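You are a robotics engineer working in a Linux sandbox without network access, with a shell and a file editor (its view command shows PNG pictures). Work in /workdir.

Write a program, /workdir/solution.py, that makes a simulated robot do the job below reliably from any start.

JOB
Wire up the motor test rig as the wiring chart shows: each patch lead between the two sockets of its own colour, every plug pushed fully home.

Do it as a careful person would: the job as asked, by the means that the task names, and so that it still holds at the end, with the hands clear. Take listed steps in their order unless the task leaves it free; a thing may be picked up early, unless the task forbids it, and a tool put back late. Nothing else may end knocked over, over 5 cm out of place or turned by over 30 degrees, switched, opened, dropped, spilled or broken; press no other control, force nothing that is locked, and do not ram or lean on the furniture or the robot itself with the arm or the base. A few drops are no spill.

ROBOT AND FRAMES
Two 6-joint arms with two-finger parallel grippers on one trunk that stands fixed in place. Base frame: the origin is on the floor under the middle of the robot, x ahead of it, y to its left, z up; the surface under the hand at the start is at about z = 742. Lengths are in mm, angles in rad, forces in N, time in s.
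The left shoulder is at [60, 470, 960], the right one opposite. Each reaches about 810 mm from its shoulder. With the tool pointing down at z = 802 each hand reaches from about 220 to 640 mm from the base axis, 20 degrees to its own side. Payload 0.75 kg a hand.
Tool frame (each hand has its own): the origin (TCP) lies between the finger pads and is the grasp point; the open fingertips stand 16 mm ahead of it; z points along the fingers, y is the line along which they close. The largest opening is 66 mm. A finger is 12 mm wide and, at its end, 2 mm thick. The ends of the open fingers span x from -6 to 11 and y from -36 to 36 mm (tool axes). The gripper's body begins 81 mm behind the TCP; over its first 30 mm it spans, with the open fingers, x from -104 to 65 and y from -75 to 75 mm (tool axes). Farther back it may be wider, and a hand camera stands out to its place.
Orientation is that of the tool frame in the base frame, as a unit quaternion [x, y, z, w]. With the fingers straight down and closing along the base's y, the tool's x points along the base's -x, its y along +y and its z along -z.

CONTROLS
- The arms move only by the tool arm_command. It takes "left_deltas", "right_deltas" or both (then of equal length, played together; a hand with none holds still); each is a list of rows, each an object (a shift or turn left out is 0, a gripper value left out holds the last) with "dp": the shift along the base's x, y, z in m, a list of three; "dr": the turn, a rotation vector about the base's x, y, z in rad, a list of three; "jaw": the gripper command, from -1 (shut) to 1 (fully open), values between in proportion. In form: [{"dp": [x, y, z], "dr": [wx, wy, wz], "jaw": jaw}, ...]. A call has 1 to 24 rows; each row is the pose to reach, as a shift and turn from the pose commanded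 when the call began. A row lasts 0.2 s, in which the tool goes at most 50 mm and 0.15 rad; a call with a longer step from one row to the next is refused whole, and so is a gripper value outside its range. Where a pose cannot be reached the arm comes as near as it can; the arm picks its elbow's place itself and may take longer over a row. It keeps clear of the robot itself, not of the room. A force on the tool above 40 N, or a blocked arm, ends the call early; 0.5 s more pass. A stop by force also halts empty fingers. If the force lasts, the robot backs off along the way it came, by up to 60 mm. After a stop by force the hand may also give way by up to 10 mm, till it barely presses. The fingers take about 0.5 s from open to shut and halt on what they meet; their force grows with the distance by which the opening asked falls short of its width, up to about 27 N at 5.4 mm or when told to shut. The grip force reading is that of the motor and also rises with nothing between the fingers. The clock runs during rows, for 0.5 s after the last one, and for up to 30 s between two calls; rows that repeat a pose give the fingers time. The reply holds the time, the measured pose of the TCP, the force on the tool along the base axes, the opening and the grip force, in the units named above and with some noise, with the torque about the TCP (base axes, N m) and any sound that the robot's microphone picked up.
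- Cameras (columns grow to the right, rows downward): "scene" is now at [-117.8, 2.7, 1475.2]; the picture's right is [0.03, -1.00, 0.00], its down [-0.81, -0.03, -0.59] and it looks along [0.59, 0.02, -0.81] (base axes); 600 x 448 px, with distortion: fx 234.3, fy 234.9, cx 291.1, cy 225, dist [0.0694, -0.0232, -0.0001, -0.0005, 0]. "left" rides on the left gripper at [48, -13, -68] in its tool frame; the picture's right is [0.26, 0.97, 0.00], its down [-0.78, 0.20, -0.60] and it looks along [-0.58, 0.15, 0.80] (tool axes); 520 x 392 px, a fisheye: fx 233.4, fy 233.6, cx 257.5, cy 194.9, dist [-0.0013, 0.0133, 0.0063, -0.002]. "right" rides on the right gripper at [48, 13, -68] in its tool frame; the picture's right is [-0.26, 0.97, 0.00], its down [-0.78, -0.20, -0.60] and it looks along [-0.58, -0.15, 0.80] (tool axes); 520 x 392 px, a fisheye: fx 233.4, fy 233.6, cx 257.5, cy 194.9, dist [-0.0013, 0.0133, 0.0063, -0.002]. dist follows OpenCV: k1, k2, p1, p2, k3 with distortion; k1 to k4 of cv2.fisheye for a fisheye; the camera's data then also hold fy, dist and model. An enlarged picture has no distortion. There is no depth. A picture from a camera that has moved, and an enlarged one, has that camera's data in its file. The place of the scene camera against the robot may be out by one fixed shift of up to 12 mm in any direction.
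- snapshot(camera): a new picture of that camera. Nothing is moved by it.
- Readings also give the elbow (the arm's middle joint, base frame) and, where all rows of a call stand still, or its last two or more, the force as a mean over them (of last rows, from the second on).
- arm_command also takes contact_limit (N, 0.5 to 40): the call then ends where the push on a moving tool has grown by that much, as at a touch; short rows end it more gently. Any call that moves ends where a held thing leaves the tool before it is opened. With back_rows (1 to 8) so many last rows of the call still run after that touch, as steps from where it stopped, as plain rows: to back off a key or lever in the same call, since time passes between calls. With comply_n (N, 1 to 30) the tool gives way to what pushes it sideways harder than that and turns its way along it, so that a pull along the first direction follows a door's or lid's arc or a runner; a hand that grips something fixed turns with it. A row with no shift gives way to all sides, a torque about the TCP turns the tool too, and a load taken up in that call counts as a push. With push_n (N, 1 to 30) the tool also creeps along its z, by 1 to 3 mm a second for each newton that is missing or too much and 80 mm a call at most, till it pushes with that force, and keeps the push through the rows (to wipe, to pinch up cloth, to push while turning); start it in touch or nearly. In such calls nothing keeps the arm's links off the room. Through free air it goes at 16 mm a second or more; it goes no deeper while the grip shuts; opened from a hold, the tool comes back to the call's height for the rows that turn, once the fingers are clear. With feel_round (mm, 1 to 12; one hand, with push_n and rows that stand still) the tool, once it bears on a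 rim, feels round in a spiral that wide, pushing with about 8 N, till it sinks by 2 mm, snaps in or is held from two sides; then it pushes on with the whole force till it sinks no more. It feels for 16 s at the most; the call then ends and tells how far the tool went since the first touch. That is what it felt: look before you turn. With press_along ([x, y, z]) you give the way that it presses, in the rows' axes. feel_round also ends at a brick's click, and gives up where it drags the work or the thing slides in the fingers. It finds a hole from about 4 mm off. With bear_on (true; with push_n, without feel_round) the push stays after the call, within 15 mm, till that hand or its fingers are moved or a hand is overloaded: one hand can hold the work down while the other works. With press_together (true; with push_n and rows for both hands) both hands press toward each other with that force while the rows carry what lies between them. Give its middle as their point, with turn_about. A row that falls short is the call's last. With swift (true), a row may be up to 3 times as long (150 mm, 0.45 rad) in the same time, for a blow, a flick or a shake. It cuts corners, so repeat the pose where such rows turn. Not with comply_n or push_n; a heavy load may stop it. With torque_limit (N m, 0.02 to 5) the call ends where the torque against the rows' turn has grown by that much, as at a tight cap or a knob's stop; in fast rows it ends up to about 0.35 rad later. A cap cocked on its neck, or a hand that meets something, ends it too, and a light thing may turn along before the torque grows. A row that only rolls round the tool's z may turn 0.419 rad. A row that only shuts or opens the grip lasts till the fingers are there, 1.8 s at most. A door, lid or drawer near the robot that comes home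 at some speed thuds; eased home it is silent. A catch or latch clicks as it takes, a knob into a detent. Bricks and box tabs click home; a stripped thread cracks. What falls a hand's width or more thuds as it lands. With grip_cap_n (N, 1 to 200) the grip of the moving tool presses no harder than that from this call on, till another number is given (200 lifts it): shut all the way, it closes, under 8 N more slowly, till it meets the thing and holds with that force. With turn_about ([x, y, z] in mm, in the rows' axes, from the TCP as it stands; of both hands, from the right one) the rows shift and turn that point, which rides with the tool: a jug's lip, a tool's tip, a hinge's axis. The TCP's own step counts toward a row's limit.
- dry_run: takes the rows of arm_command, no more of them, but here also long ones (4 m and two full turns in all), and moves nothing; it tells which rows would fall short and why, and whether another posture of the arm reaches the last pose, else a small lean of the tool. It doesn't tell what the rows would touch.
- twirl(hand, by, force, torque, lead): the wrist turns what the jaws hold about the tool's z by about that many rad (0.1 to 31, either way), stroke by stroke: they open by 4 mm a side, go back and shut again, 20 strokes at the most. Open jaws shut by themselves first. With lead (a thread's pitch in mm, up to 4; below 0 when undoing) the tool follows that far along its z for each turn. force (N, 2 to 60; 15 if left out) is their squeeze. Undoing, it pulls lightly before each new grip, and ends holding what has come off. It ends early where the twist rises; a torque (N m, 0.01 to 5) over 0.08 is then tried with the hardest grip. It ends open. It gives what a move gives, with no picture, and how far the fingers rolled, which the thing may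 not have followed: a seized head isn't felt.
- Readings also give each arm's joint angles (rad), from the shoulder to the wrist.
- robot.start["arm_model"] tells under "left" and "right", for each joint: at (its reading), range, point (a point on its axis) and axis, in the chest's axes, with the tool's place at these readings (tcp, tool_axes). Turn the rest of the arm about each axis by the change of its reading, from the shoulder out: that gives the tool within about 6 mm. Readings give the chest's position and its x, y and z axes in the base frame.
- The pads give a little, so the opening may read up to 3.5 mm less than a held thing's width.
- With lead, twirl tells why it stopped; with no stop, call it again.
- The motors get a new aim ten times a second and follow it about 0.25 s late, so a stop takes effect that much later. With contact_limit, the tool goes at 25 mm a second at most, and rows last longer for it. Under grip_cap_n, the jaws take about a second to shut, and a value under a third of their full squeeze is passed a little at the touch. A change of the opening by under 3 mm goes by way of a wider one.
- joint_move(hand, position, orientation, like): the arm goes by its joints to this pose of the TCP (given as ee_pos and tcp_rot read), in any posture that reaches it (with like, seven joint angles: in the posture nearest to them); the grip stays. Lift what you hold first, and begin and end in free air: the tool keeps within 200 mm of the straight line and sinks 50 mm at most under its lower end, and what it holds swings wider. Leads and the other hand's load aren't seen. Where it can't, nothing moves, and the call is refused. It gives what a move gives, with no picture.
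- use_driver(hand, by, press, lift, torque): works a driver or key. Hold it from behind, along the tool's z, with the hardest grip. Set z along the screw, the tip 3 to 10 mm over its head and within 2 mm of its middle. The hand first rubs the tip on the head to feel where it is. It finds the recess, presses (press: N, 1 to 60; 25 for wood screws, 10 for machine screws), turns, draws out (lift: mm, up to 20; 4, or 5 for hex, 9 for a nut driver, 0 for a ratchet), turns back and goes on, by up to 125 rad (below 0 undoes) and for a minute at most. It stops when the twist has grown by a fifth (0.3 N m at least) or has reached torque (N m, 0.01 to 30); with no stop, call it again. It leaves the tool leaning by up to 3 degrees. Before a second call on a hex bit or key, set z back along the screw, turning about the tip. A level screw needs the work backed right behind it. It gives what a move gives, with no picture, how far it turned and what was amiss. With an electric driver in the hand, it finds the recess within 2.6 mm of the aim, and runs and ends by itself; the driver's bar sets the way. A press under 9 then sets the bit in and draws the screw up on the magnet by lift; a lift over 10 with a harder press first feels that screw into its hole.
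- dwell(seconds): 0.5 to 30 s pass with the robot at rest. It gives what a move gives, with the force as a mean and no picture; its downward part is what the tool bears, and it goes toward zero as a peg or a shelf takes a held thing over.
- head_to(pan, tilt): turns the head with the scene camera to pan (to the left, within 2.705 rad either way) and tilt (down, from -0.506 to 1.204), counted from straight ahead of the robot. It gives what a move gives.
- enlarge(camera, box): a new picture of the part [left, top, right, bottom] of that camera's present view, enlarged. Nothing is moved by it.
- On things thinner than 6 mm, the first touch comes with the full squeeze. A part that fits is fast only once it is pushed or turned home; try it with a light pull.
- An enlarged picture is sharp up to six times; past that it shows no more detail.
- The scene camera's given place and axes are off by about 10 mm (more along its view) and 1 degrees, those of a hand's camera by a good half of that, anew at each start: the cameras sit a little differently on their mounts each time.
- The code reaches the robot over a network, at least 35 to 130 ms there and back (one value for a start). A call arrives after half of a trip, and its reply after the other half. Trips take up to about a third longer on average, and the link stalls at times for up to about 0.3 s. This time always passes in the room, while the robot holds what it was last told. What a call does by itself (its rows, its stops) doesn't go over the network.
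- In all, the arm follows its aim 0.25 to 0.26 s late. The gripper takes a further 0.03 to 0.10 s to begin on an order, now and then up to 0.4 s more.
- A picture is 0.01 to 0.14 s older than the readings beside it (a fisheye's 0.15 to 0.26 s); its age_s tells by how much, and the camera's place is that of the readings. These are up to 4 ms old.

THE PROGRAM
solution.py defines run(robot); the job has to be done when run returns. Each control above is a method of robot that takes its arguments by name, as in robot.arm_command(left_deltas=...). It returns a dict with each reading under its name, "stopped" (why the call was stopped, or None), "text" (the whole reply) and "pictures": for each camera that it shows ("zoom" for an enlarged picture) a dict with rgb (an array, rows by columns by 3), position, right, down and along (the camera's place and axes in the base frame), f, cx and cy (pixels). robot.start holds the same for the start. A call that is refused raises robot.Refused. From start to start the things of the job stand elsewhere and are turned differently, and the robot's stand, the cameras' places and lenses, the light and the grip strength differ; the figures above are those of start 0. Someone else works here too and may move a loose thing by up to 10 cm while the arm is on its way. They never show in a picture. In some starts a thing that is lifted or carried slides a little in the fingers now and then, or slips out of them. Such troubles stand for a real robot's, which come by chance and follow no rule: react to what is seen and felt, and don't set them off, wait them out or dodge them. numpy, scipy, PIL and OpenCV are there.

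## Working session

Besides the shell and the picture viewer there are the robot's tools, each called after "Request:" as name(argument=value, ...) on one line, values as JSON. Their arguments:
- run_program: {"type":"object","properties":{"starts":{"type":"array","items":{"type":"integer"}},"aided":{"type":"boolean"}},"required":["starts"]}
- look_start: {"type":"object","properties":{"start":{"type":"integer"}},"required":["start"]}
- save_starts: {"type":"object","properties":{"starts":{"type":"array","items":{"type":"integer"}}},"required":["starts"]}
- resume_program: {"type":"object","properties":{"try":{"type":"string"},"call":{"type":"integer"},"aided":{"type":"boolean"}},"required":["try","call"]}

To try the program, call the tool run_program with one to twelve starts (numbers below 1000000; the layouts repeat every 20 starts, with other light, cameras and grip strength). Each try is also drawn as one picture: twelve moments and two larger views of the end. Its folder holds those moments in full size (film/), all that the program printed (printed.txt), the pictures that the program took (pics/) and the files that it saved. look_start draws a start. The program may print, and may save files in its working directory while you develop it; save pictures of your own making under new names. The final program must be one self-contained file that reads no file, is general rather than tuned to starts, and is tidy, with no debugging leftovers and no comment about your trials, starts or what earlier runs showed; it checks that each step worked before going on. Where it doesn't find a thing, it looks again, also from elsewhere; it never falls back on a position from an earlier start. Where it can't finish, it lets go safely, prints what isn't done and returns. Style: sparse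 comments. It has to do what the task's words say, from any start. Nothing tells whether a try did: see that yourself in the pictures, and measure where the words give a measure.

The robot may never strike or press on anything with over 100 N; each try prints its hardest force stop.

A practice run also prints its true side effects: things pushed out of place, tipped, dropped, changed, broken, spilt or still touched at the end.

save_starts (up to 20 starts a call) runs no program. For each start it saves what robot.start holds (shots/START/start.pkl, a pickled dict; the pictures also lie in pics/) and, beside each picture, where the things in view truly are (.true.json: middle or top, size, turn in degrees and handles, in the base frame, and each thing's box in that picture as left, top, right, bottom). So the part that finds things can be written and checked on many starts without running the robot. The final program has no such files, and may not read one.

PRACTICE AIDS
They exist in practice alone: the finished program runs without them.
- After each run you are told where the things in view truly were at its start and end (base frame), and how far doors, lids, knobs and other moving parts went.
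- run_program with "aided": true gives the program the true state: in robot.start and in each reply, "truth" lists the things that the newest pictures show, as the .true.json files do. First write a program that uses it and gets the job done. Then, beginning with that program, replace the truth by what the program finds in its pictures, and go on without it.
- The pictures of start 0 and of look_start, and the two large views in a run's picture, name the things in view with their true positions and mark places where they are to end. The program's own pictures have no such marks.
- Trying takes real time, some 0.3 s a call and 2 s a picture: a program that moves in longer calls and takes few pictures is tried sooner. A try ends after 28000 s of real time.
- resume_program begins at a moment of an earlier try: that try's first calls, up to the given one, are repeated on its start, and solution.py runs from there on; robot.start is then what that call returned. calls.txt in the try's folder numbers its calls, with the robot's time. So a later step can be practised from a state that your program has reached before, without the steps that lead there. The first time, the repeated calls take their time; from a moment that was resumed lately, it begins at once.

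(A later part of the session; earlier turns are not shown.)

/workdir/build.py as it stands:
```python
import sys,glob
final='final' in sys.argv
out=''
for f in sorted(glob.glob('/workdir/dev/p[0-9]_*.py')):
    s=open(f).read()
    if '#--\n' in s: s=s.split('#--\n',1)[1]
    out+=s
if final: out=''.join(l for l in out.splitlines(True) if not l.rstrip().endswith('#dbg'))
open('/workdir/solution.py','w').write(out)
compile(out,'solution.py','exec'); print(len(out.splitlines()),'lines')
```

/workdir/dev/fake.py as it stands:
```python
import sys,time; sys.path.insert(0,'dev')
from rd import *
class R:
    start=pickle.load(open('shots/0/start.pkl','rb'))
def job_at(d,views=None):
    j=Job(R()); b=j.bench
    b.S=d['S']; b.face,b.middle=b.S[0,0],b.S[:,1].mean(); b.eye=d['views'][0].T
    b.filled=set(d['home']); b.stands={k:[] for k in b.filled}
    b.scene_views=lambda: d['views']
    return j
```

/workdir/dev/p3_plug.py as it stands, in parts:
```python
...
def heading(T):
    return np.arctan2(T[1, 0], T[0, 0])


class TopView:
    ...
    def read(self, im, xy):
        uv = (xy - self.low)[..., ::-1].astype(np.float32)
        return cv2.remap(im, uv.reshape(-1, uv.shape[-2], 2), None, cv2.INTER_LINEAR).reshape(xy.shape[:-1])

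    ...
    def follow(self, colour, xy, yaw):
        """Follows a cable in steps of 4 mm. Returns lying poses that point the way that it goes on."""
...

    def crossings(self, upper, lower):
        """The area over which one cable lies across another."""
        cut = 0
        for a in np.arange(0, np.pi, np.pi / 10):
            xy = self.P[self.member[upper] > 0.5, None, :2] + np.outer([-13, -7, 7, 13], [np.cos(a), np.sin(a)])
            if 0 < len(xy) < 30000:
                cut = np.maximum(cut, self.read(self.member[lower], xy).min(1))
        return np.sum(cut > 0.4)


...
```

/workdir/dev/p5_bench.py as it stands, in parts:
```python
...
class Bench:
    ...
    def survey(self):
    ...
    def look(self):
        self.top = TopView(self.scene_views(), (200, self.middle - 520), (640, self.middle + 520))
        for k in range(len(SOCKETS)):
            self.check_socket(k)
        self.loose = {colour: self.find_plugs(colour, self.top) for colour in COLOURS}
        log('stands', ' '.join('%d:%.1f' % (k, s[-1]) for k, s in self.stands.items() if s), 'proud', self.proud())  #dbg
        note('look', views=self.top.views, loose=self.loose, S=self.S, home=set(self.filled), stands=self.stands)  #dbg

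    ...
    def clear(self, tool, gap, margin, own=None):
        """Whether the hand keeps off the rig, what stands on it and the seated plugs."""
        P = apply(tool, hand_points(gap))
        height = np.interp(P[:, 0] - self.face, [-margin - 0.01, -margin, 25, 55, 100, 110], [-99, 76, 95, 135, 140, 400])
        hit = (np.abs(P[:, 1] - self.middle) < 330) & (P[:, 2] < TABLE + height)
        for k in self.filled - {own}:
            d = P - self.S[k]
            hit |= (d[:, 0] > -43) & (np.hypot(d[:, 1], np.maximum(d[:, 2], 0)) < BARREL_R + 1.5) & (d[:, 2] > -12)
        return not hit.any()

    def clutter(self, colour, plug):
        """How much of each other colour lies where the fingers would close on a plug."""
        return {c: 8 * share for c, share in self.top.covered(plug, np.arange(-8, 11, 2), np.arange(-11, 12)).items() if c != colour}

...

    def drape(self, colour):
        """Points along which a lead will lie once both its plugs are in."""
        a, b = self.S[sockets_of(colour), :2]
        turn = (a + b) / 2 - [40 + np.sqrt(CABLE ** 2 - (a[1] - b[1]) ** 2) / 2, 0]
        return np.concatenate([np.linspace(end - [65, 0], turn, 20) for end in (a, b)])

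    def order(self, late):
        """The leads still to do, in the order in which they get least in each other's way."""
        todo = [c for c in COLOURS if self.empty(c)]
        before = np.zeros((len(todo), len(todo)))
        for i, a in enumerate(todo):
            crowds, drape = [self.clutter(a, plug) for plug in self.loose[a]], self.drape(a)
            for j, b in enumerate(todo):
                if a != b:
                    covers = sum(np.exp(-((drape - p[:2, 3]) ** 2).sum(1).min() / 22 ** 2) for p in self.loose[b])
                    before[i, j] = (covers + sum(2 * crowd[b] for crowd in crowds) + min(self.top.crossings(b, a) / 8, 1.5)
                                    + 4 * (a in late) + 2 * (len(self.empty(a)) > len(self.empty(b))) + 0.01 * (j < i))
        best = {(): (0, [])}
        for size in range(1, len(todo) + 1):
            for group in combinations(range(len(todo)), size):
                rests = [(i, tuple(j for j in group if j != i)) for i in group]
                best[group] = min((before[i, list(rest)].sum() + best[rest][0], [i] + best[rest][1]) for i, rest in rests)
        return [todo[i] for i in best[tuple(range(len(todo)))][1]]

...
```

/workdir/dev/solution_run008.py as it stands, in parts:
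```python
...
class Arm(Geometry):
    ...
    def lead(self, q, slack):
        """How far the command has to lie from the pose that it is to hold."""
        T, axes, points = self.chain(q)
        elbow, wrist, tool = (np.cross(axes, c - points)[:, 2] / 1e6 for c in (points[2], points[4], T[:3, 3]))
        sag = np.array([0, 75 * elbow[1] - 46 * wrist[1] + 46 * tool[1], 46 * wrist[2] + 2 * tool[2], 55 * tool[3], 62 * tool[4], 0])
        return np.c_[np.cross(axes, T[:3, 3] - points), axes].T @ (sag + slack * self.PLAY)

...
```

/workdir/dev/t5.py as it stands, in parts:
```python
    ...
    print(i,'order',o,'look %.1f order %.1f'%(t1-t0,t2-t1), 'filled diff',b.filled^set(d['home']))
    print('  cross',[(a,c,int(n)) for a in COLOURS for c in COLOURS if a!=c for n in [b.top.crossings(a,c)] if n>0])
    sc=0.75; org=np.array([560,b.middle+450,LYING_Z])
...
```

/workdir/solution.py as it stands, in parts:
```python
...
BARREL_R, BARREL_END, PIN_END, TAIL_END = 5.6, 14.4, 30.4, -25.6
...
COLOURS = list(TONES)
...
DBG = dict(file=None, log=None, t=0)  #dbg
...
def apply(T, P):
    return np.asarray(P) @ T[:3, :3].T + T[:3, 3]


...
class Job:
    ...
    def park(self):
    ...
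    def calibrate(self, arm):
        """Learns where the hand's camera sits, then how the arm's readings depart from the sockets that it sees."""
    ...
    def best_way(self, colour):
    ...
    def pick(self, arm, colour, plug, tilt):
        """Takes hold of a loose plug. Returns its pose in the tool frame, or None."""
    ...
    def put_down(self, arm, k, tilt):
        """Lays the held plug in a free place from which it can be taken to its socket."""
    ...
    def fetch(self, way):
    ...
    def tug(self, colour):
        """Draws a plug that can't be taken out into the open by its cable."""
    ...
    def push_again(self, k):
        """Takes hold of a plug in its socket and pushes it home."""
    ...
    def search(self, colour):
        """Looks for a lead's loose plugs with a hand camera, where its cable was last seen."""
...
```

View /workdir/view/b.png

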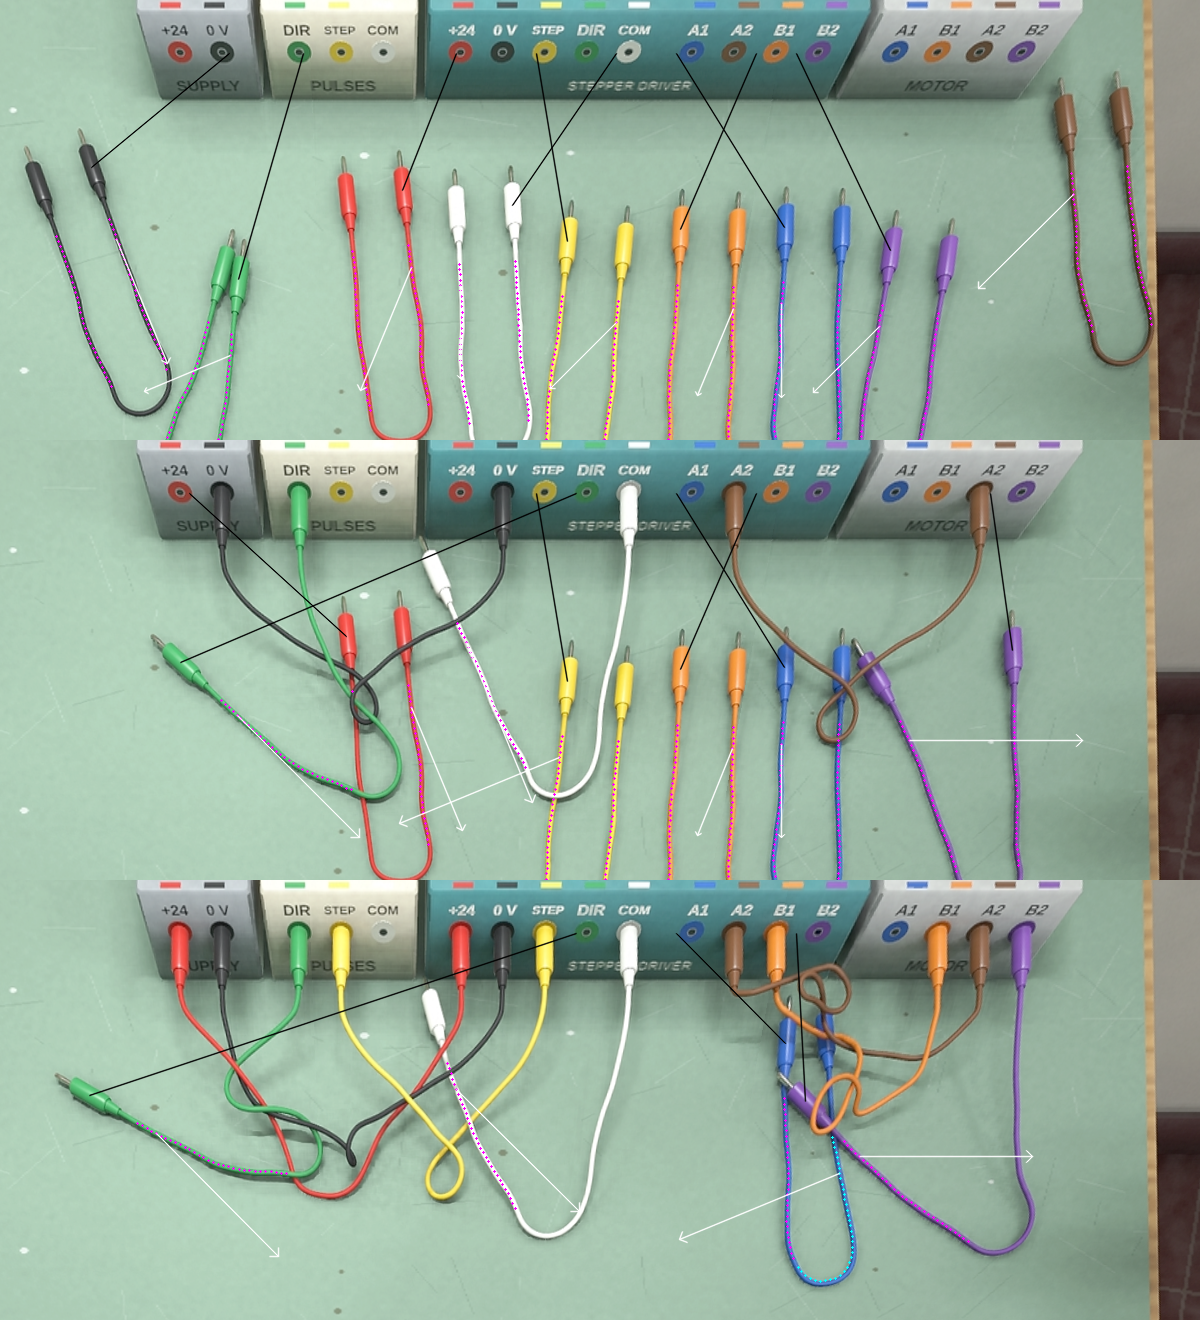

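```bash
cd /workdir && cat > dev/ed.py <<'E'
def sub(path,a,b,n=1):
    path='/workdir/dev/'+path
    s=open(path).read(); assert s.count(a)>=1,(path,a); assert n!=1 or s.count(a)==1,('many',a); open(path,'w').write(s.replace(a,b))
def cut(path,a,b,new=''):
    path='/workdir/dev/'+path
    s=open(path).read(); i=s.index(a); j=s.index(b,i) if b else len(s); open(path,'w').write(s[:i]+new+s[j:])
E
python3 - <<'E'
import sys; sys.path.insert(0,'dev')
from ed import *
cut('p3_plug.py','\n    def crossings(','\n\nRIMS')
sub('p5_bench.py','''        height = np.interp(P[:, 0] - self.face, [-margin - 0.01, -margin, 25, 55, 100, 110], [-99, 76, 95, 135, 140, 400])
''','''        height = np.interp(P[:, 0] - self.face, [-margin - 0.01, -margin, 25, 100, 110], [-99, 76, 95, 95, 400])
        height += 45 * (P[:, 0] > self.face + 55) * (np.abs(P[:, 1] - self.S[-4:, 1].mean()) < 45)
''')
sub('p5_bench.py','''    def drape(self''','''    def under(self, colour):
        """For each other colour, over how many steps it lies across this loose lead."""
        path = [T[:2, 3] for p in self.loose[colour] for T in self.top.follow(colour, apply(p, TAIL_END * X)[:2], heading(p) + np.pi)[:42]]
        return {c: self.top.read(m, np.array([path])).sum() if path else 0 for c, m in self.top.member.items()}

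    def drape(self''')
sub('p5_bench.py',"crowds, drape = [self.clutter(a, plug) for plug in self.loose[a]], self.drape(a)","crowds, drape, under = [self.clutter(a, plug) for plug in self.loose[a]], self.drape(a), self.under(a)")
sub('p5_bench.py',"min(self.top.crossings(b, a) / 8, 1.5)","min(under[b], 1.5)")
sub('t5.py',"[(a,c,int(n)) for a in COLOURS for c in COLOURS if a!=c for n in [b.top.crossings(a,c)] if n>0]","[(c,'over',a,round(float(n),1)) for a in COLOURS for c,n in b.under(a).items() if a!=c and n>0.15]")
E
python3 dev/t5.py runs/009_start1 0 8 2>&1 | grep -E 'order|cross|brown'; python3 dev/t5.py runs/012_start0 0 2>&1 | grep -E 'order|cross'; python3 dev/t5.py runs/012_start3 0 2>&1 | grep -E 'order|cross|None'
cat > dev/x/e3.py <<'E'


def run(robot):
    DBG['file'], DBG['log'] = open('notes.pkl', 'wb'), open('log.txt', 'w')
    job = Job(robot); b = job.bench
    job.park(); b.survey()
    for arm in job.arms: job.calibrate(arm)
    def again(): job.park(); b.look()
    again()
    job.tug('white'); again()
    job.tug('orange'); again()
    w = job.best_way('red'); held = job.pick(w.arm, 'red', w.plug, w.tilt)
    if held is not None: job.put_down(w.arm, w.k, w.tilt)
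    again()
    job.search('blue')
    for c in ('purple', 'black'):
        job.fetch(job.best_way(c)); again()
    for k in list(b.filled):
        job.push_again(k); again()
    b.loose['purple'] = []
    job.search('purple')
    b.loose['purple'] = []
    job.tug('purple'); again()
E
python3 build.py && cat dev/x/e3.py >> solution.py
```

```text
0 order ['white', 'black', 'blue', 'purple', 'brown', 'red', 'orange', 'yellow', 'green'] look 0.9 order 0.0 filled diff set()
  cross [('brown', 'over', 'red', 1.6), ('red', 'over', 'brown', 0.4), ('orange', 'over', 'brown', 0.5), ('black', 'over', 'brown', 0.4), ('black', 'over', 'white', 0.2)]
   brown ('3.0', 'right', 8, array([ 476.47, -540.76]), 16) 0.1s tug ('right', array([ 414.21, -505.1 ,  747.6 ]), array([-70.71,  70.71,  -0.  ])) 0.0s
8 order ['green', 'white', 'red', 'blue', 'purple', 'orange', 'yellow'] look 0.8 order 0.0 filled diff set()
  cross [('brown', 'over', 'red', 1.0), ('black', 'over', 'red', 0.5), ('orange', 'over', 'yellow', 0.2), ('white', 'over', 'yellow', 1.0), ('red', 'over', 'blue', 0.2), ('purple', 'over', 'blue', 0.2), ('brown', 'over', 'blue', 0.4), ('black', 'over', 'purple', 1.0), ('orange', 'over', 'white', 0.2), ('black', 'over', 'white', 1.1)]
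0 order ['white', 'green', 'black', 'blue', 'purple', 'brown', 'orange', 'red', 'yellow'] look 0.9 order 0.1 filled diff set()
  cross [('green', 'over', 'red', 1.0), ('orange', 'over', 'red', 0.4), ('brown', 'over', 'red', 1.8), ('red', 'over', 'green', 0.9), ('orange', 'over', 'green', 0.2), ('brown', 'over', 'green', 0.4), ('orange', 'over', 'yellow', 1.9), ('brown', 'over', 'orange', 2.5), ('blue', 'over', 'purple', 1.0), ('red', 'over', 'brown', 0.8), ('orange', 'over', 'brown', 0.5), ('black', 'over', 'brown', 0.5)]
0 order ['white', 'green', 'black', 'blue', 'purple', 'brown', 'red', 'orange', 'yellow'] look 0.8 order 0.0 filled diff set()
  cross [('orange', 'over', 'yellow', 0.7), ('brown', 'over', 'orange', 1.2), ('purple', 'over', 'blue', 0.2), ('black', 'over', 'blue', 0.5), ('red', 'over', 'brown', 0.4), ('orange', 'over', 'brown', 0.9), ('green', 'over', 'black', 1.2), ('black', 'over', 'white', 0.2)]
1326 lines
```

```bash
cd /workdir && python3 - <<'E'
import sys; sys.path.insert(0,'dev')
from ed import *
sub('p5_bench.py',"return {c: self.top.read(m, np.array([path])).sum() if path else 0 for","return {c: (self.top.read(cv2.erode(m, np.ones((2, 2))), np.array([path])) > 0.5).sum() if path else 0 for")
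E
python3 dev/t5.py runs/009_start1 0 8 2>&1 | grep -E 'order|cross'; python3 dev/t5.py runs/012_start0 0 2>&1 | grep -E 'order|cross'; python3 dev/t5.py runs/012_start3 0 2>&1 | grep -E 'order|cross|None';python3 build.py && cat dev/x/e3.py >> solution.py
```

```text
0 order ['white', 'black', 'blue', 'purple', 'brown', 'red', 'orange', 'yellow', 'green'] look 0.9 order 0.1 filled diff set()
  cross []
8 order ['green', 'white', 'red', 'blue', 'purple', 'orange', 'yellow'] look 0.9 order 0.0 filled diff set()
  cross [('white', 'over', 'yellow', 1.0)]
0 order ['white', 'green', 'black', 'blue', 'purple', 'brown', 'red', 'orange', 'yellow'] look 0.8 order 0.1 filled diff set()
  cross [('green', 'over', 'red', 1.0), ('blue', 'over', 'purple', 1.0)]
0 order ['blue', 'brown', 'white', 'red', 'orange', 'yellow', 'green', 'black', 'purple'] look 0.9 order 0.1 filled diff set()
  cross [('green', 'over', 'black', 1.0)]
1326 lines
```

Request:
run_program(starts=[0,1,3,5])

```text
start 0: the program ran to its end; ended at 302 s after 186 calls; force stops 0; side effects: none; picture: runs/013_start0/film.png
truly, at the start (base frame, mm): red patch lead middle [354.0, 150.0, 746.0]; red plug middle [465.0, 140.0, 748.0], turned -100.0 degrees; red plug middle [463.0, 117.0, 748.0], turned -102.0 degrees; black patch lead middle [308.0, 363.0, 744.0]; black plug middle [423.0, 370.0, 748.0], turned -97.0 degrees; black plug middle [417.0, 328.0, 748.0], turned -97.0 degrees; yellow patch lead middle [313.0, -54.0, 744.0]; yellow plug middle [422.0, -19.0, 748.0], turned -83.0 degrees; yellow plug middle [427.0, -61.0, 748.0], turned -83.0 degrees; green patch lead middle [333.0, 207.0, 745.0]; green plug middle [444.0, 245.0, 748.0], turned -80.0 degrees; green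 plug middle [441.0, 212.0, 748.0], turned -75.0 degrees; white patch lead middle [342.0, 52.0, 744.0]; white plug middle [456.0, 67.0, 748.0], turned -93.0 degrees; white plug middle [453.0, 25.0, 748.0], turned -93.0 degrees; blue patch lead middle [361.0, -247.0, 748.0]
truly, at the end (base frame, mm): red patch lead middle [331.0, 136.0, 748.0]; red plug middle [465.0, 140.0, 748.0], turned -101.0 degrees; red plug middle [400.0, 52.0, 749.0], turned -104.0 degrees; black patch lead middle [375.0, 259.0, 756.0]; black plug middle [427.0, 373.0, 748.0], turned -49.0 degrees; black plug middle [508.0, 240.0, 784.0], turned -90.0 degrees; yellow patch lead middle [314.0, -54.0, 744.0]; yellow plug middle [422.0, -19.0, 748.0], turned -83.0 degrees; yellow plug middle [428.0, -61.0, 748.0], turned -85.0 degrees; green patch lead middle [333.0, 207.0, 745.0]; green plug middle [444.0, 245.0, 748.0], turned -80.0 degrees; green plug middle [442.0, 212.0, 748.0], turned -75.0 degrees; white patch lead middle [277.0, 11.0, 744.0]; white plug middle [348.0, 85.0, 748.0], turned -72.0 degrees; white plug middle [408.0, 24.0, 748.0], turned -78.0 degrees; blue patch lead middle [408.0, -189.0, 754.0]

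start 1: the program ran to its end; ended at 328 s after 203 calls; force stops 0; side effects: none; picture: runs/013_start1/film.png
truly, at the start (base frame, mm): red patch lead middle [336.0, 20.0, 744.0]; red plug middle [445.0, 53.0, 748.0], turned -84.0 degrees; red plug middle [450.0, 11.0, 748.0], turned -84.0 degrees; black patch lead middle [355.0, 227.0, 744.0]; black plug middle [454.0, 284.0, 748.0], turned -71.0 degrees; black plug middle [467.0, 244.0, 748.0], turned -71.0 degrees; yellow patch lead middle [298.0, -123.0, 744.0]; yellow plug middle [411.0, -113.0, 748.0], turned -96.0 degrees; yellow plug middle [407.0, -155.0, 748.0], turned -96.0 degrees; green patch lead middle [277.0, 162.0, 744.0]; green plug middle [390.0, 145.0, 748.0], turned -104.0 degrees; green plug middle [382.0, 133.0, 748.0], turned -97.0 degrees; white patch lead middle [324.0, -57.0, 744.0]; white plug middle [435.0, -29.0, 748.0], turned -87.0 degrees; white plug middle [438.0, -71.0, 748.0], turned -87.0 degrees; blue patch lead middle [309.0, -293.0, 744.0]
truly, at the end (base frame, mm): red patch lead middle [324.0, 87.0, 746.0]; red plug middle [401.0, 187.0, 748.0], turned -69.0 degrees; red plug middle [449.0, 12.0, 748.0], turned -112.0 degrees; black patch lead middle [381.0, 178.0, 757.0]; black plug middle [454.0, 285.0, 748.0], turned -56.0 degrees; black plug middle [508.0, 140.0, 784.0], turned -90.0 degrees; yellow patch lead middle [296.0, -135.0, 744.0]; yellow plug middle [410.0, -112.0, 748.0], turned -89.0 degrees; yellow plug middle [407.0, -155.0, 748.0], turned -95.0 degrees; green patch lead middle [277.0, 162.0, 744.0]; green plug middle [390.0, 144.0, 748.0], turned -104.0 degrees; green plug middle [382.0, 133.0, 748.0], turned -97.0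 degrees; white patch lead middle [298.0, -70.0, 744.0]; white plug middle [385.0, -12.0, 748.0], turned -80.0 degrees; white plug middle [426.0, -70.0, 748.0], turned -85.0 degrees; blue patch lead middle [309.0, -296.0, 744.0]

start 3: the program ran to its end; ended at 286 s after 169 calls; force stops 2, the hardest at 40 N; side effects: none; picture: runs/013_start3/film.png
truly, at the start (base frame, mm): red patch lead middle [269.0, 55.0, 744.0]; red plug middle [371.0, 107.0, 748.0], turned -74.0 degrees; red plug middle [383.0, 67.0, 748.0], turned -74.0 degrees; black patch lead middle [336.0, 223.0, 744.0]; black plug middle [431.0, 287.0, 748.0], turned -66.0 degrees; black plug middle [448.0, 248.0, 748.0], turned -66.0 degrees; yellow patch lead middle [321.0, -60.0, 744.0]; yellow plug middle [435.0, -65.0, 748.0], turned -103.0 degrees; yellow plug middle [425.0, -106.0, 748.0], turned -103.0 degrees; green patch lead middle [286.0, 186.0, 746.0]; green plug middle [401.0, 204.0, 748.0], turned -92.0 degrees; green plug middle [395.0, 162.0, 748.0], turned -89.0 degrees; white patch lead middle [350.0, 17.0, 744.0]; white plug middle [466.0, 19.0, 748.0], turned -116.0 degrees; white plug middle [448.0, -19.0, 748.0], turned -116.0 degrees; blue patch lead middle [277.0, -235.0, 744.0]
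truly, at the end (base frame, mm): red patch lead middle [263.0, 155.0, 746.0]; red plug middle [331.0, 275.0, 748.0], turned -49.0 degrees; red plug middle [382.0, 68.0, 748.0], turned -121.0 degrees; black patch lead middle [381.0, 203.0, 756.0]; black plug middle [450.0, 301.0, 748.0], turned -56.0 degrees; black plug middle [508.0, 190.0, 784.0], turned -90.0 degrees; yellow patch lead middle [317.0, -81.0, 744.0]; yellow plug middle [431.0, -64.0, 748.0], turned -90.0 degrees; yellow plug middle [427.0, -106.0, 748.0], turned -93.0 degrees; green patch lead middle [286.0, 175.0, 744.0]; green plug middle [402.0, 183.0, 748.0], turned -88.0 degrees; green plug middle [395.0, 162.0, 748.0], turned -89.0 degrees; white patch lead middle [248.0, -40.0, 744.0]; white plug middle [349.0, -28.0, 748.0], turned -117.0 degrees; white plug middle [358.0, -45.0, 748.0], turned -101.0 degrees; blue patch lead middle [279.0, -234.0, 744.0]

start 5: the program crashed; ended at 251 s after 154 calls; force stops 0; side effects: none; picture: runs/013_start5/film.png
truly, at the start (base frame, mm): red patch lead middle [342.0, 259.0, 744.0]; red plug middle [456.0, 265.0, 748.0], turned -98.0 degrees; red plug middle [451.0, 223.0, 748.0], turned -98.0 degrees; black patch lead middle [331.0, 488.0, 744.0]; black plug middle [436.0, 444.0, 748.0], turned -123.0 degrees; black plug middle [413.0, 408.0, 748.0], turned -123.0 degrees; yellow patch lead middle [361.0, 78.0, 744.0]; yellow plug middle [472.0, 105.0, 748.0], turned -87.0 degrees; yellow plug middle [474.0, 63.0, 748.0], turned -87.0 degrees; green patch lead middle [275.0, 344.0, 744.0]; green plug middle [390.0, 350.0, 748.0], turned -98.0 degrees; green plug middle [384.0, 308.0, 748.0], turned -98.0 degrees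; white patch lead middle [283.0, 143.0, 744.0]; white plug middle [391.0, 179.0, 748.0], turned -82.0 degrees; white plug middle [397.0, 137.0, 748.0], turned -82.0 degrees; blue patch lead middle [283.0, -135.0, 744.0]
truly, at the end (base frame, mm): red patch lead middle [313.0, 259.0, 746.0]; red plug middle [455.0, 264.0, 748.0], turned -92.0 degrees; red plug middle [356.0, 155.0, 749.0], turned -121.0 degrees; black patch lead middle [331.0, 488.0, 744.0]; black plug middle [436.0, 444.0, 748.0], turned -123.0 degrees; black plug middle [413.0, 408.0, 748.0], turned -123.0 degrees; yellow patch lead middle [361.0, 78.0, 744.0]; yellow plug middle [472.0, 105.0, 748.0], turned -87.0 degrees; yellow plug middle [474.0, 63.0, 748.0], turned -87.0 degrees; green patch lead middle [275.0, 344.0, 744.0]; green plug middle [390.0, 350.0, 748.0], turned -98.0 degrees; green plug middle [384.0, 308.0, 748.0], turned -98.0 degrees; white patch lead middle [270.0, 118.0, 744.0]; white plug middle [338.0, 207.0, 748.0], turned -55.0 degrees; white plug middle [393.0, 137.0, 748.0], turned -76.0 degrees; blue patch lead middle [282.0, -133.0, 744.0]
Traceback (most recent call last):
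  File "solution.py", line 1343, in run
    job.fetch(job.best_way(c)); again()
    ~~~~~~~~~^^^^^^^^^^^^^^^^^
  File "solution.py", line 1184, in fetch
    arm, colour = way.arm, SOCKETS[way.k][0]
                  ^^^^^^^
AttributeError: 'NoneType' object has no attribute 'arm'
```

```bash
cd /workdir; cat runs/013_start0/log.txt | cut -c1-200; echo; cat runs/013_start3/log.txt | cut -c1-200 | sed -n '14,200p'
```

```text
   6.0 rig [518.48 255.37 784.  ]
  10.6 left mount [ 2.51  2.23 -8.32] 260
  14.5 left station 10 [ 0.   27.12 10.1 ] [ 0.82  0.22  2.2  -1.52  0.42  1.98]
  17.9 left station 12 [ 0.    3.59 -0.19] [ 1.14  0.68  1.43 -0.88  1.12  1.92]
  21.2 left station 12 [ 0.   -0.78 -0.57] [ 0.96  0.66  1.48 -0.76  0.6   1.27]
  24.4 left station 8 [ 0.    0.36 -0.3 ] [ 0.76  0.47  1.76 -0.48  0.46  0.84]
  27.9 left station 5 [0.   1.31 0.16] [ 0.7   0.42  1.87 -0.71  0.7   1.58]
  27.9 left 47 res 0.4 1.9 b [ -4.32 -14.17  -2.99] dq [ 0.07 -0.07 -0.17 -0.29 -0.59 -2.63] fl [-0.01 -0.09 -0.38 -0.29] m [ 3.19  2.38 -9.86] [ 0.21  0.01 -0.24]
  35.0 right mount [-2.68 -0.54  4.44] 260
  39.1 right station 10 [ 0.   26.57 12.05] [ 0.72  0.15  2.31 -1.7   0.36  2.08]
  42.7 right station 11 [ 0.   -5.64 14.27] [ 1.2   0.77  1.26 -0.89  1.2   1.84]
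  45.8 right station 11 [ 0.    0.86 -0.9 ] [ 1.02  0.75  1.3  -0.75  0.69  1.19]
  49.2 right station 8 [0.   0.33 1.69] [ 0.77  0.46  1.79 -0.58  0.45  0.84]
  52.8 right station 6 [ 0.   -1.13 -0.  ] [ 0.6   0.34  2.01 -0.85  0.6   1.53]
  52.8 right 49 res 0.3 1.3 b [ -1.03 -17.55  -2.77] dq [-1.06 -1.    0.91  4.48 -1.52 -2.13] fl [ 0.03 -0.32 -0.34 -0.54] m [-1.95 -0.99  3.62] [-0.41 -0.18 -0.01]
  56.9 stands  proud []
  56.9 == tug white [394.62  55.54 747.6 ] [-130.   -0.   -0.] left
  64.6   settle [0.39 2.08 0.45]
  65.8   settle [-0.07  0.36  0.17]
  68.7 tug grip 2.1 tip z -0.8
  71.7 tugged 2.1 [-124.48   -1.74    4.97] [ 2.3 -4.3 -4.1]
  78.7 stands  proud []
  78.7 == tug orange [ 389.89 -136.98  747.6 ] [-120.1   -49.75   -0.  ] right
  86.0   settle [ 1.67 -0.91 -0.08]
  89.0 tug grip 2.2 tip z -0.1
  92.1 tugged 2.1 [-118.45  -47.71    4.86] [ 3.2  4.6 -4.2]
  97.7 stands  proud []
 103.5 hover red share 0.95 h 2.4 shift [-1.75  0.56  2.42] [0.45 2.08 0.41] q [ 0.88  0.55  1.78 -0.71  0.5   1.29]
 103.5   room [17.84  0.    5.    5.  ]
 105.2   settle [-0.31  1.58  0.05]
 107.2 down miss [ 3.73 -1.27 -0.34] tip z -0.3 [-1.7  1.7  3.3]
 108.2 shut 9.9 [ 4.21 -0.95 -0.44] [-2.8   2.38  4.29]
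 108.2 put down (array([400.  ,  47.87]), np.float64(0.0))
 120.7 look white 2 [1.89 1.68]
 120.7 stands  proud []
 125.1 search blue 398.4765925475398 -182.12754530050825 [array([ 458.92, -209.37]), array([ 467.36, -250.31])]
 128.3 == way purple cost 2.0 [ 386.8 -271.8] 3 to 13 -200.0 right 38
 132.3 hover purple share 0.95 h 3.2 shift [-3.34 -0.1   3.16] [-0.12  2.3  -0.22] q [ 0.92  0.3   2.42 -1.75  0.51  2.46]
 132.3   room [7.94 0.   5.   5.  ]
 134.0   settle [-0.66  0.78 -0.22]
 136.0 down miss [0.77 0.98 0.73] tip z 0.8 [-7.  -3.1 10.2]
 137.0 shut 9.9 [ 3.29 -0.71  0.71] [-6.76 -4.96  9.42]
 140.4 held share 0.95 [-1.38 -0.28  1.13] [ 0.   -0.22 -0.77] q [ 0.86  0.56  1.88 -1.25  0.55  1.87]
 140.4 socket None [0.34 0.24]
 147.0   press 5 4.0 [5.93 0.81 1.24] [-0.02  0.07  0.09] [-7.24 -2.2   1.31] 
 147.0 entry [-10.62   0.61   0.58] [-3.48 -1.74  0.75] [2.32 0.32 0.13] [5.93 0.51 1.54] [-7.24 -2.2   1.31]
 149.0   press 14 8.9 [12.13  1.16  1.26] [-0.26 -0.2   0.51] [-13.    -0.35  -1.09] 
 150.6   press 20 15.1 [17.17  1.35  0.88] [-0.68 -0.12  0.87] [-23.17  -1.62   1.34] SNAP
 152.6   press 0 16.0 [16.95  1.05  0.99] [ 0.04 -0.12  0.14] [ 4.9  4.9 -3.2] SNAP
 158.3 look white 2 [1.85 1.68]
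 158.3 stands 13:0.1 proud []
 158.3 == way black cost 2.3 [413.41 313.77] -7 to 1 225.0 left 8
 163.2 hover black share 0.77 h -0.4 shift [ 1.3   0.02 -0.36] [ 0.21  1.9  -0.54] q [ 0.41  0.3   2.09 -0.07  0.63  0.39]
 163.2   room [8.94 0.   3.   5.  ]
 164.9   settle [-0.61  0.38 -0.69]
 166.9 down miss [ 0.22 -0.57 -1.96] tip z -2.0 [-5.8  3.   6.9]
 167.9 shut 9.9 [ 2.9  -0.   -1.63] [-2.76  1.98  3.72]
 171.5 held share 0.82 [0.54 0.16 0.66] [ 0.03 -0.35  0.31] q [ 0.57  0.56  1.69 -0.1   0.78  0.68]
 171.5 socket [ 0.   -0.14  0.57] [0.77 0.39]
 178.6   press 5 4.0 [ 3.84 -0.11 -1.72] [ 0.04  0.21 -0.  ] [-9.28  2.06 -0.18] 
 178.6 entry [-11.13   2.45   0.41] [-4.44  1.31 -0.23] [ 2.11  1.15 -0.09] [ 3.84  0.19 -1.42] [-9.28  2.06 -0.18]
 181.4 held share 0.78 [ 0.24  0.03 -0.16] [ 0.   -0.85 -0.03] q [ 0.57  0.56  1.68 -0.09  0.8   0.67]
 181.4 socket [ 0.   -0.27  0.59] [0.77 0.39]
 188.7   press 5 4.0 [ 4.16  0.17 -0.99] [-0.1   0.15  0.07] [-8.94  2.28 -1.4 ] 
 188.7 entry [-11.75   2.26  -1.69] [-4.16  1.1  -0.57] [ 2.53  1.27 -1.57] [ 4.16  0.47 -0.69] [-8.94  2.28 -1.4 ]
 191.4 held share 0.72 [-0.52 -0.15  0.74] [-0.    2.1   0.33] q [ 0.57  0.56  1.68 -0.08  0.81  0.66]
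 191.4 socket [ 0.   -0.3   0.59] [0.78 0.38]
 198.7   press 5 4.0 [ 2.89 -0.21 -1.28] [ 0.08  0.33 -0.16] [-9.39  1.18 -4.84] 
 198.7 entry [-12.6    2.24  -0.47] [-3.28  2.19  0.72] [ 1.99  1.63 -0.79] [ 2.89  0.89 -0.38] [-9.39  1.18 -4.84]
 201.4 held share 0.80 [ 1.12  0.36 -1.84] [-0.   -2.74 -0.06] q [ 0.57  0.55  1.71 -0.12  0.76  0.69]
 201.4 socket [ 0.   -0.09  0.4 ] [0.79 0.42]
 208.8   press 5 4.0 [ 3.3  -1.08 -0.94] [-0.05  0.09 -0.45] [-13.15   3.75   1.89] 
 208.8 entry [-12.92   0.49  -0.64] [-4.31 -0.17  1.13] [ 2.83 -1.76  0.09] [ 3.3  -1.98 -0.04] [-13.15   3.75   1.89]
 211.6 held share 0.77 [-0.28 -0.06  0.49] [0.01 0.9  0.09] q [ 0.56  0.56  1.67 -0.07  0.83  0.65]
 211.6 socket [ 0.   -0.01  0.78] [0.78 0.36]
 218.8   press 5 4.0 [ 6.45  0.23 -1.31] [-0.04 -0.04 -0.13] [-8.4   2.3  -1.27] 
 218.8 entry [-11.65   1.49  -1.24] [-4.09  0.25 -1.48] [ 3.06 -0.6  -1.22] [ 6.45  0.43 -2.31] [-8.4   2.3  -1.27]
 220.8   press 14 9.5 [14.07 -0.39 -1.25] [-0.12 -0.62 -0.48] [-16.22   1.14  -3.86] 
 222.4   press 20 16.0 [18.85 -0.36 -1.17] [ 0.02 -1.07 -0.81] [-28.24   2.75  -2.31] SNAP
 224.4   press 0 16.0 [17.92 -0.08 -0.18] [-0.38 -0.39  0.08] [  2.   -0.3 -10.9] SNAP
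 230.1 look green 2 [1.95 1.7 ]
 230.1 look white 2 [1.87 1.67]
 230.1 stands 13:0.1 1:-0.8 proud []
 230.1 == again 1 -0.7932665081126515 0.20341914409924222 left
 236.8   settle [-0.83  0.69 -0.01]
 239.8 shut 10.1 [1.2  0.41 0.23] [-5.47  2.    2.9 ]
 241.9   press 14 16.0 [18.27 -0.02  0.43] [ 0.02 -0.46 -0.5 ] [-6.78 -3.61 -4.14] 
 243.5   press 20 16.0 [18.33 -0.14  0.34] [ 0.08 -0.32 -0.72] [-12.08  -3.89  -6.55] 
 245.1   press 26 16.0 [18.48 -0.29  0.55] [-0.2  -0.47 -0.56] [-17.29  -4.07  -6.24] 
 247.3   press 0 16.0 [18.03  0.2   1.07] [-0.15 -0.21 -0.31] [ 4.8 -1.2 -8. ] 
 253.0 look green 2 [1.97 1.67]
 253.0 look white 2 [1.85 1.67]
 253.0 stands 13:0.1 1:-0.2 proud []
 253.0 == again 13 0.08597816842461725 0.0 right
 259.3   settle [ 0.59 -1.22  0.63]
 260.5   settle [-1.63  0.96  0.33]
 263.5 shut 10.1 [0.06 0.5  0.33] [-4.53 -3.23  2.51]
 265.7   press 14 16.0 [16.06  1.08  0.08] [-0.44  0.09  0.48] [-21.    -3.3    1.97] 
 267.2   press 20 16.0 [16.08  1.08  0.16] [-0.3  -0.14  0.28] [-17.19   5.54  -4.5 ] 
 268.8   press 26 16.0 [16.03  1.26  0.25] [-0.36 -0.26  0.49] [-20.55   7.46  -5.12] 
 271.0   press 0 16.0 [15.87  1.03  0.46] [-0.07 -0.03  0.34] [ 5.8  5.8 -5.6] 
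 277.0 look white 2 [1.85 1.68]
 277.0 stands 13:-0.4 1:-1.0 proud []
 281.4 look purple 1 []
 281.4 search purple 314.61946586539955 -194.51745545855877 []
 284.4 == tug purple [ 312.86 -164.02  747.6 ] [70. -0. -0.] right
 289.8   settle [ 0.46 -1.27 -0.58]
 292.8 tug grip 2.2 tip z -0.7
 295.4 tugged 2.2 [69.58  1.6   4.58] [-4.7 -2.8  1.5]
 301.5 look green 2 [1.97 1.69]
 301.5 look orange 2 [1.87 1.31]
 301.5 look white 2 [1.84 1.68]
 301.5 stands 13:-0.5 1:-1.0 proud []

  56.6 right station 6 [ 0.   -1.43  0.83] [ 0.44  0.26  2.15 -0.79  0.46  1.5 ]
  56.6 right 50 res 0.4 2.8 b [ 10.03 -11.27  -0.73] dq [ 0.96 -0.33 -0.13 -2.76  0.88 -2.23] fl [-0.14 -0.55 -0.71 -0.02] m [ 2.9   3.2  -2.63] [ 0.09 -0.11 -0.6 ]
  60.9 stands  proud []
  60.9 == tug white [416.12  25.36 747.6 ] [-120.1   -49.75   -0.  ] left
  68.8   settle [ 1.3  -0.46  0.59]
  72.0 tug grip 2.0 tip z 0.6
  75.2 tugged 2.0 [-118.47  -49.45    3.15] [-1.5  6.2  2.9]
  82.4 stands  proud []
  82.4 == tug orange [ 351.84 -201.81  747.6 ] [-70.  -0.  -0.] right
  94.3   settle [-0.19  0.34 -1.47]
  97.3 tug grip 2.0 tip z 1.8
  99.9 tugged 2.0 [-69.47   0.7    4.23] [ 4.3  3.6 -4.7]
 111.1 stands  proud []
 117.2 hover red share 0.93 h 2.5 shift [-1.2  -0.46  2.56] [-0.48  1.64  0.33] q [ 1.11  0.59  1.7  -0.65  0.93  1.96]
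 117.2   room [14.75  0.    5.    5.  ]
 119.0   settle [1.2  0.65 0.72]
 121.0 down miss [ 0.56 -1.97  0.88] tip z 0.9 [-5.5  6.   9.3]
 122.0 shut 10.0 [ 1.02 -1.32  0.66] [-5.61  6.29  8.48]
 122.0 put down (array([330.  , 258.65]), np.float64(0.0))
 133.8 stands  proud []
 138.0 search blue 405.7077198063748 -231.34716664344808 [array([ 395.79, -244.69]), array([ 389.83, -286.06])]
 140.9 == way purple cost 2.5 [ 382.91 -334.82] 1 to 13 -249.0 right 30
 144.3 hover purple share 0.95 h 3.7 shift [-1.79  1.71  3.74] [-0.05  2.19 -0.15] q [ 0.66  0.15  2.56 -1.52  0.29  2.2 ]
 144.3   room [13.52  0.    5.    5.  ]
 146.1   settle [ 0.21 -0.63  0.47]
 148.1 down miss [1.7  0.48 2.63] tip z 2.7 [-17.4  -4.7  25.9]
 148.9 shut 15.3 [ 4.01 -3.26  2.71] [-16.71  -5.81  25.99]
 154.1 stands  proud []
 154.1 == way black cost 0.8 [451.42 232.99] 24 to 1 176.0 left 30
 159.7 hover black share 0.76 h 1.6 shift [-0.01  0.24  1.65] [-0.33  0.74  0.43] q [ 0.77  0.47  1.94 -0.78  0.74  1.93]
 159.7   room [3.38 0.   5.   5.  ]
 161.5   settle [ 1.49 -0.25 -1.79]
 163.5 down miss [ 0.37 -1.45  0.84] tip z 0.8 [-10.3   3.8  13.3]
 164.5 shut 10.0 [ 1.94 -1.05  1.16] [-8.76  4.45 12.11]
 168.5 held share 0.75 [ 1.19  0.57 -0.89] [ 0.   -1.09 -0.28] q [ 0.75  0.55  1.82 -0.74  0.55  1.49]
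 168.5 socket [0.   0.66 0.57] [0.76 0.4 ]
 175.7   press 5 4.0 [ 4.2  -0.73 -0.4 ] [-0.11 -0.04 -0.2 ] [-5.54 -0.55 -3.99] 
 175.7 entry [-13.34   1.29  -1.13] [-3.89  0.23  0.08] [ 3.64 -0.75  0.36] [ 4.2  -0.43 -0.1 ] [-5.54 -0.55 -3.99]
 178.5 held share 0.81 [ 0.21  0.07 -0.2 ] [-0.   -0.01  0.14] q [ 0.74  0.54  1.81 -0.69  0.56  1.44]
 178.5 socket [0.   0.56 0.55] [0.78 0.44]
 185.8   press 5 4.0 [ 4.15  0.5  -0.1 ] [0.11 0.17 0.  ] [-8.5   2.11 -2.33] 
 185.8 entry [-13.    -0.26  -0.61] [-4.91  1.94 -1.49] [ 3.41  1.8  -0.44] [4.15 0.8  0.2 ] [-8.5   2.11 -2.33]
 188.6 held share 0.81 [ 0.38  0.06 -0.22] [ 0.   -0.33  0.07] q [ 0.74  0.55  1.81 -0.69  0.56  1.45]
 188.6 socket [0.   0.25 0.17] [0.78 0.39]
 195.9   press 5 4.0 [ 4.88 -0.22 -0.85] [ 0.18  0.15 -0.14] [-8.44  1.73  0.29] 
 195.9 entry [-12.82   2.08   0.6 ] [-4.55  1.68  0.73] [3.31 1.38 0.5 ] [4.88 0.88 0.05] [-8.44  1.73  0.29]
 198.7 held share 0.78 [-0.08  0.   -0.  ] [-0.    0.13  0.04] q [ 0.75  0.54  1.81 -0.67  0.56  1.43]
 198.7 socket [0.   0.1  0.39] [0.77 0.44]
 205.9   press 5 4.0 [ 4.7   0.77 -1.1 ] [ 0.17  0.06 -0.1 ] [-9.13  3.45  0.18] 
 205.9 entry [-12.15  -0.9    1.68] [-4.02 -0.35 -0.07] [ 3.86 -0.15  0.69] [ 4.7  -0.13 -0.2 ] [-9.13  3.45  0.18]
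 208.7 held share 0.83 [ 0.87  0.18 -0.63] [-0.   -0.88  0.  ] q [ 0.74  0.54  1.8  -0.67  0.56  1.42]
 208.7 socket [0.   0.51 0.49] [0.78 0.45]
 216.0   press 5 4.0 [5.69 0.74 0.2 ] [-0.1   0.14  0.1 ] [-8.48  2.86  0.39] 
 216.0 entry [-11.6    2.07  -1.89] [-5.12  1.48 -2.71] [ 2.54 -0.17 -1.73] [ 5.69  0.94 -0.8 ] [-8.48  2.86  0.39]
 218.0   press 14 8.7 [13.37 -0.13  0.39] [ 0.06 -0.33 -0.69] [-12.64  -0.48  -3.01] 
 219.6   press 20 16.0 [19.96 -0.96 -0.14] [ 0.21 -0.49 -1.12] [-22.54   2.75  -3.22] SNAP
 221.6   press 0 16.0 [19.37  0.53  0.56] [-0.38 -0.37 -0.2 ] [14.7 -7.2 -9.7] SNAP
 227.6 look green 2 [1.8  1.7  1.31]
 227.6 stands 1:0.3 proud []
 227.6 == again 1 0.30908394400955785 0.0 left
 234.2   settle [ 0.14 -0.74 -0.92]
 237.2 shut 10.0 [ 0.07 -0.5   0.14] [-6.6   4.13  2.61]
 239.4   press 14 16.0 [16.48 -1.05 -0.  ] [ 0.13 -0.07 -0.41] [-21.42   3.81   4.05] 
 241.1   press 20 16.0 [16.4  -1.29 -0.22] [ 0.3  -0.07 -0.6 ] [-18.27  -3.33  -3.88] 
 242.7   press 26 16.0 [18.65 -1.83  0.52] [ 0.05 -0.73 -0.92] [-20.45  -4.05  -6.32] 
 244.9   press 0 16.0 [18.14  0.14  1.34] [-0.33 -0.42 -0.42] [ 6.7 -2.5 -6. ] 
 250.9 look green 2 [1.81 1.68 1.39]
 250.9 stands 1:-0.3 proud []
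 254.8 look purple 2 []
 254.8 search purple 220.57911749391545 -336.36514166462706 []
 257.2 == tug purple [ 234.   -335.85  747.6 ] [120.1   49.75  -0.  ] right
 267.9   settle [-0.51  0.82 -0.43]
 270.8 tug grip 4.2 tip z 1.9
 274.0 tugged 4.8 [123.22  50.01   8.47] [-5.1 -1.5  2.7]
 285.2 stands 1:-0.5 proud []
```

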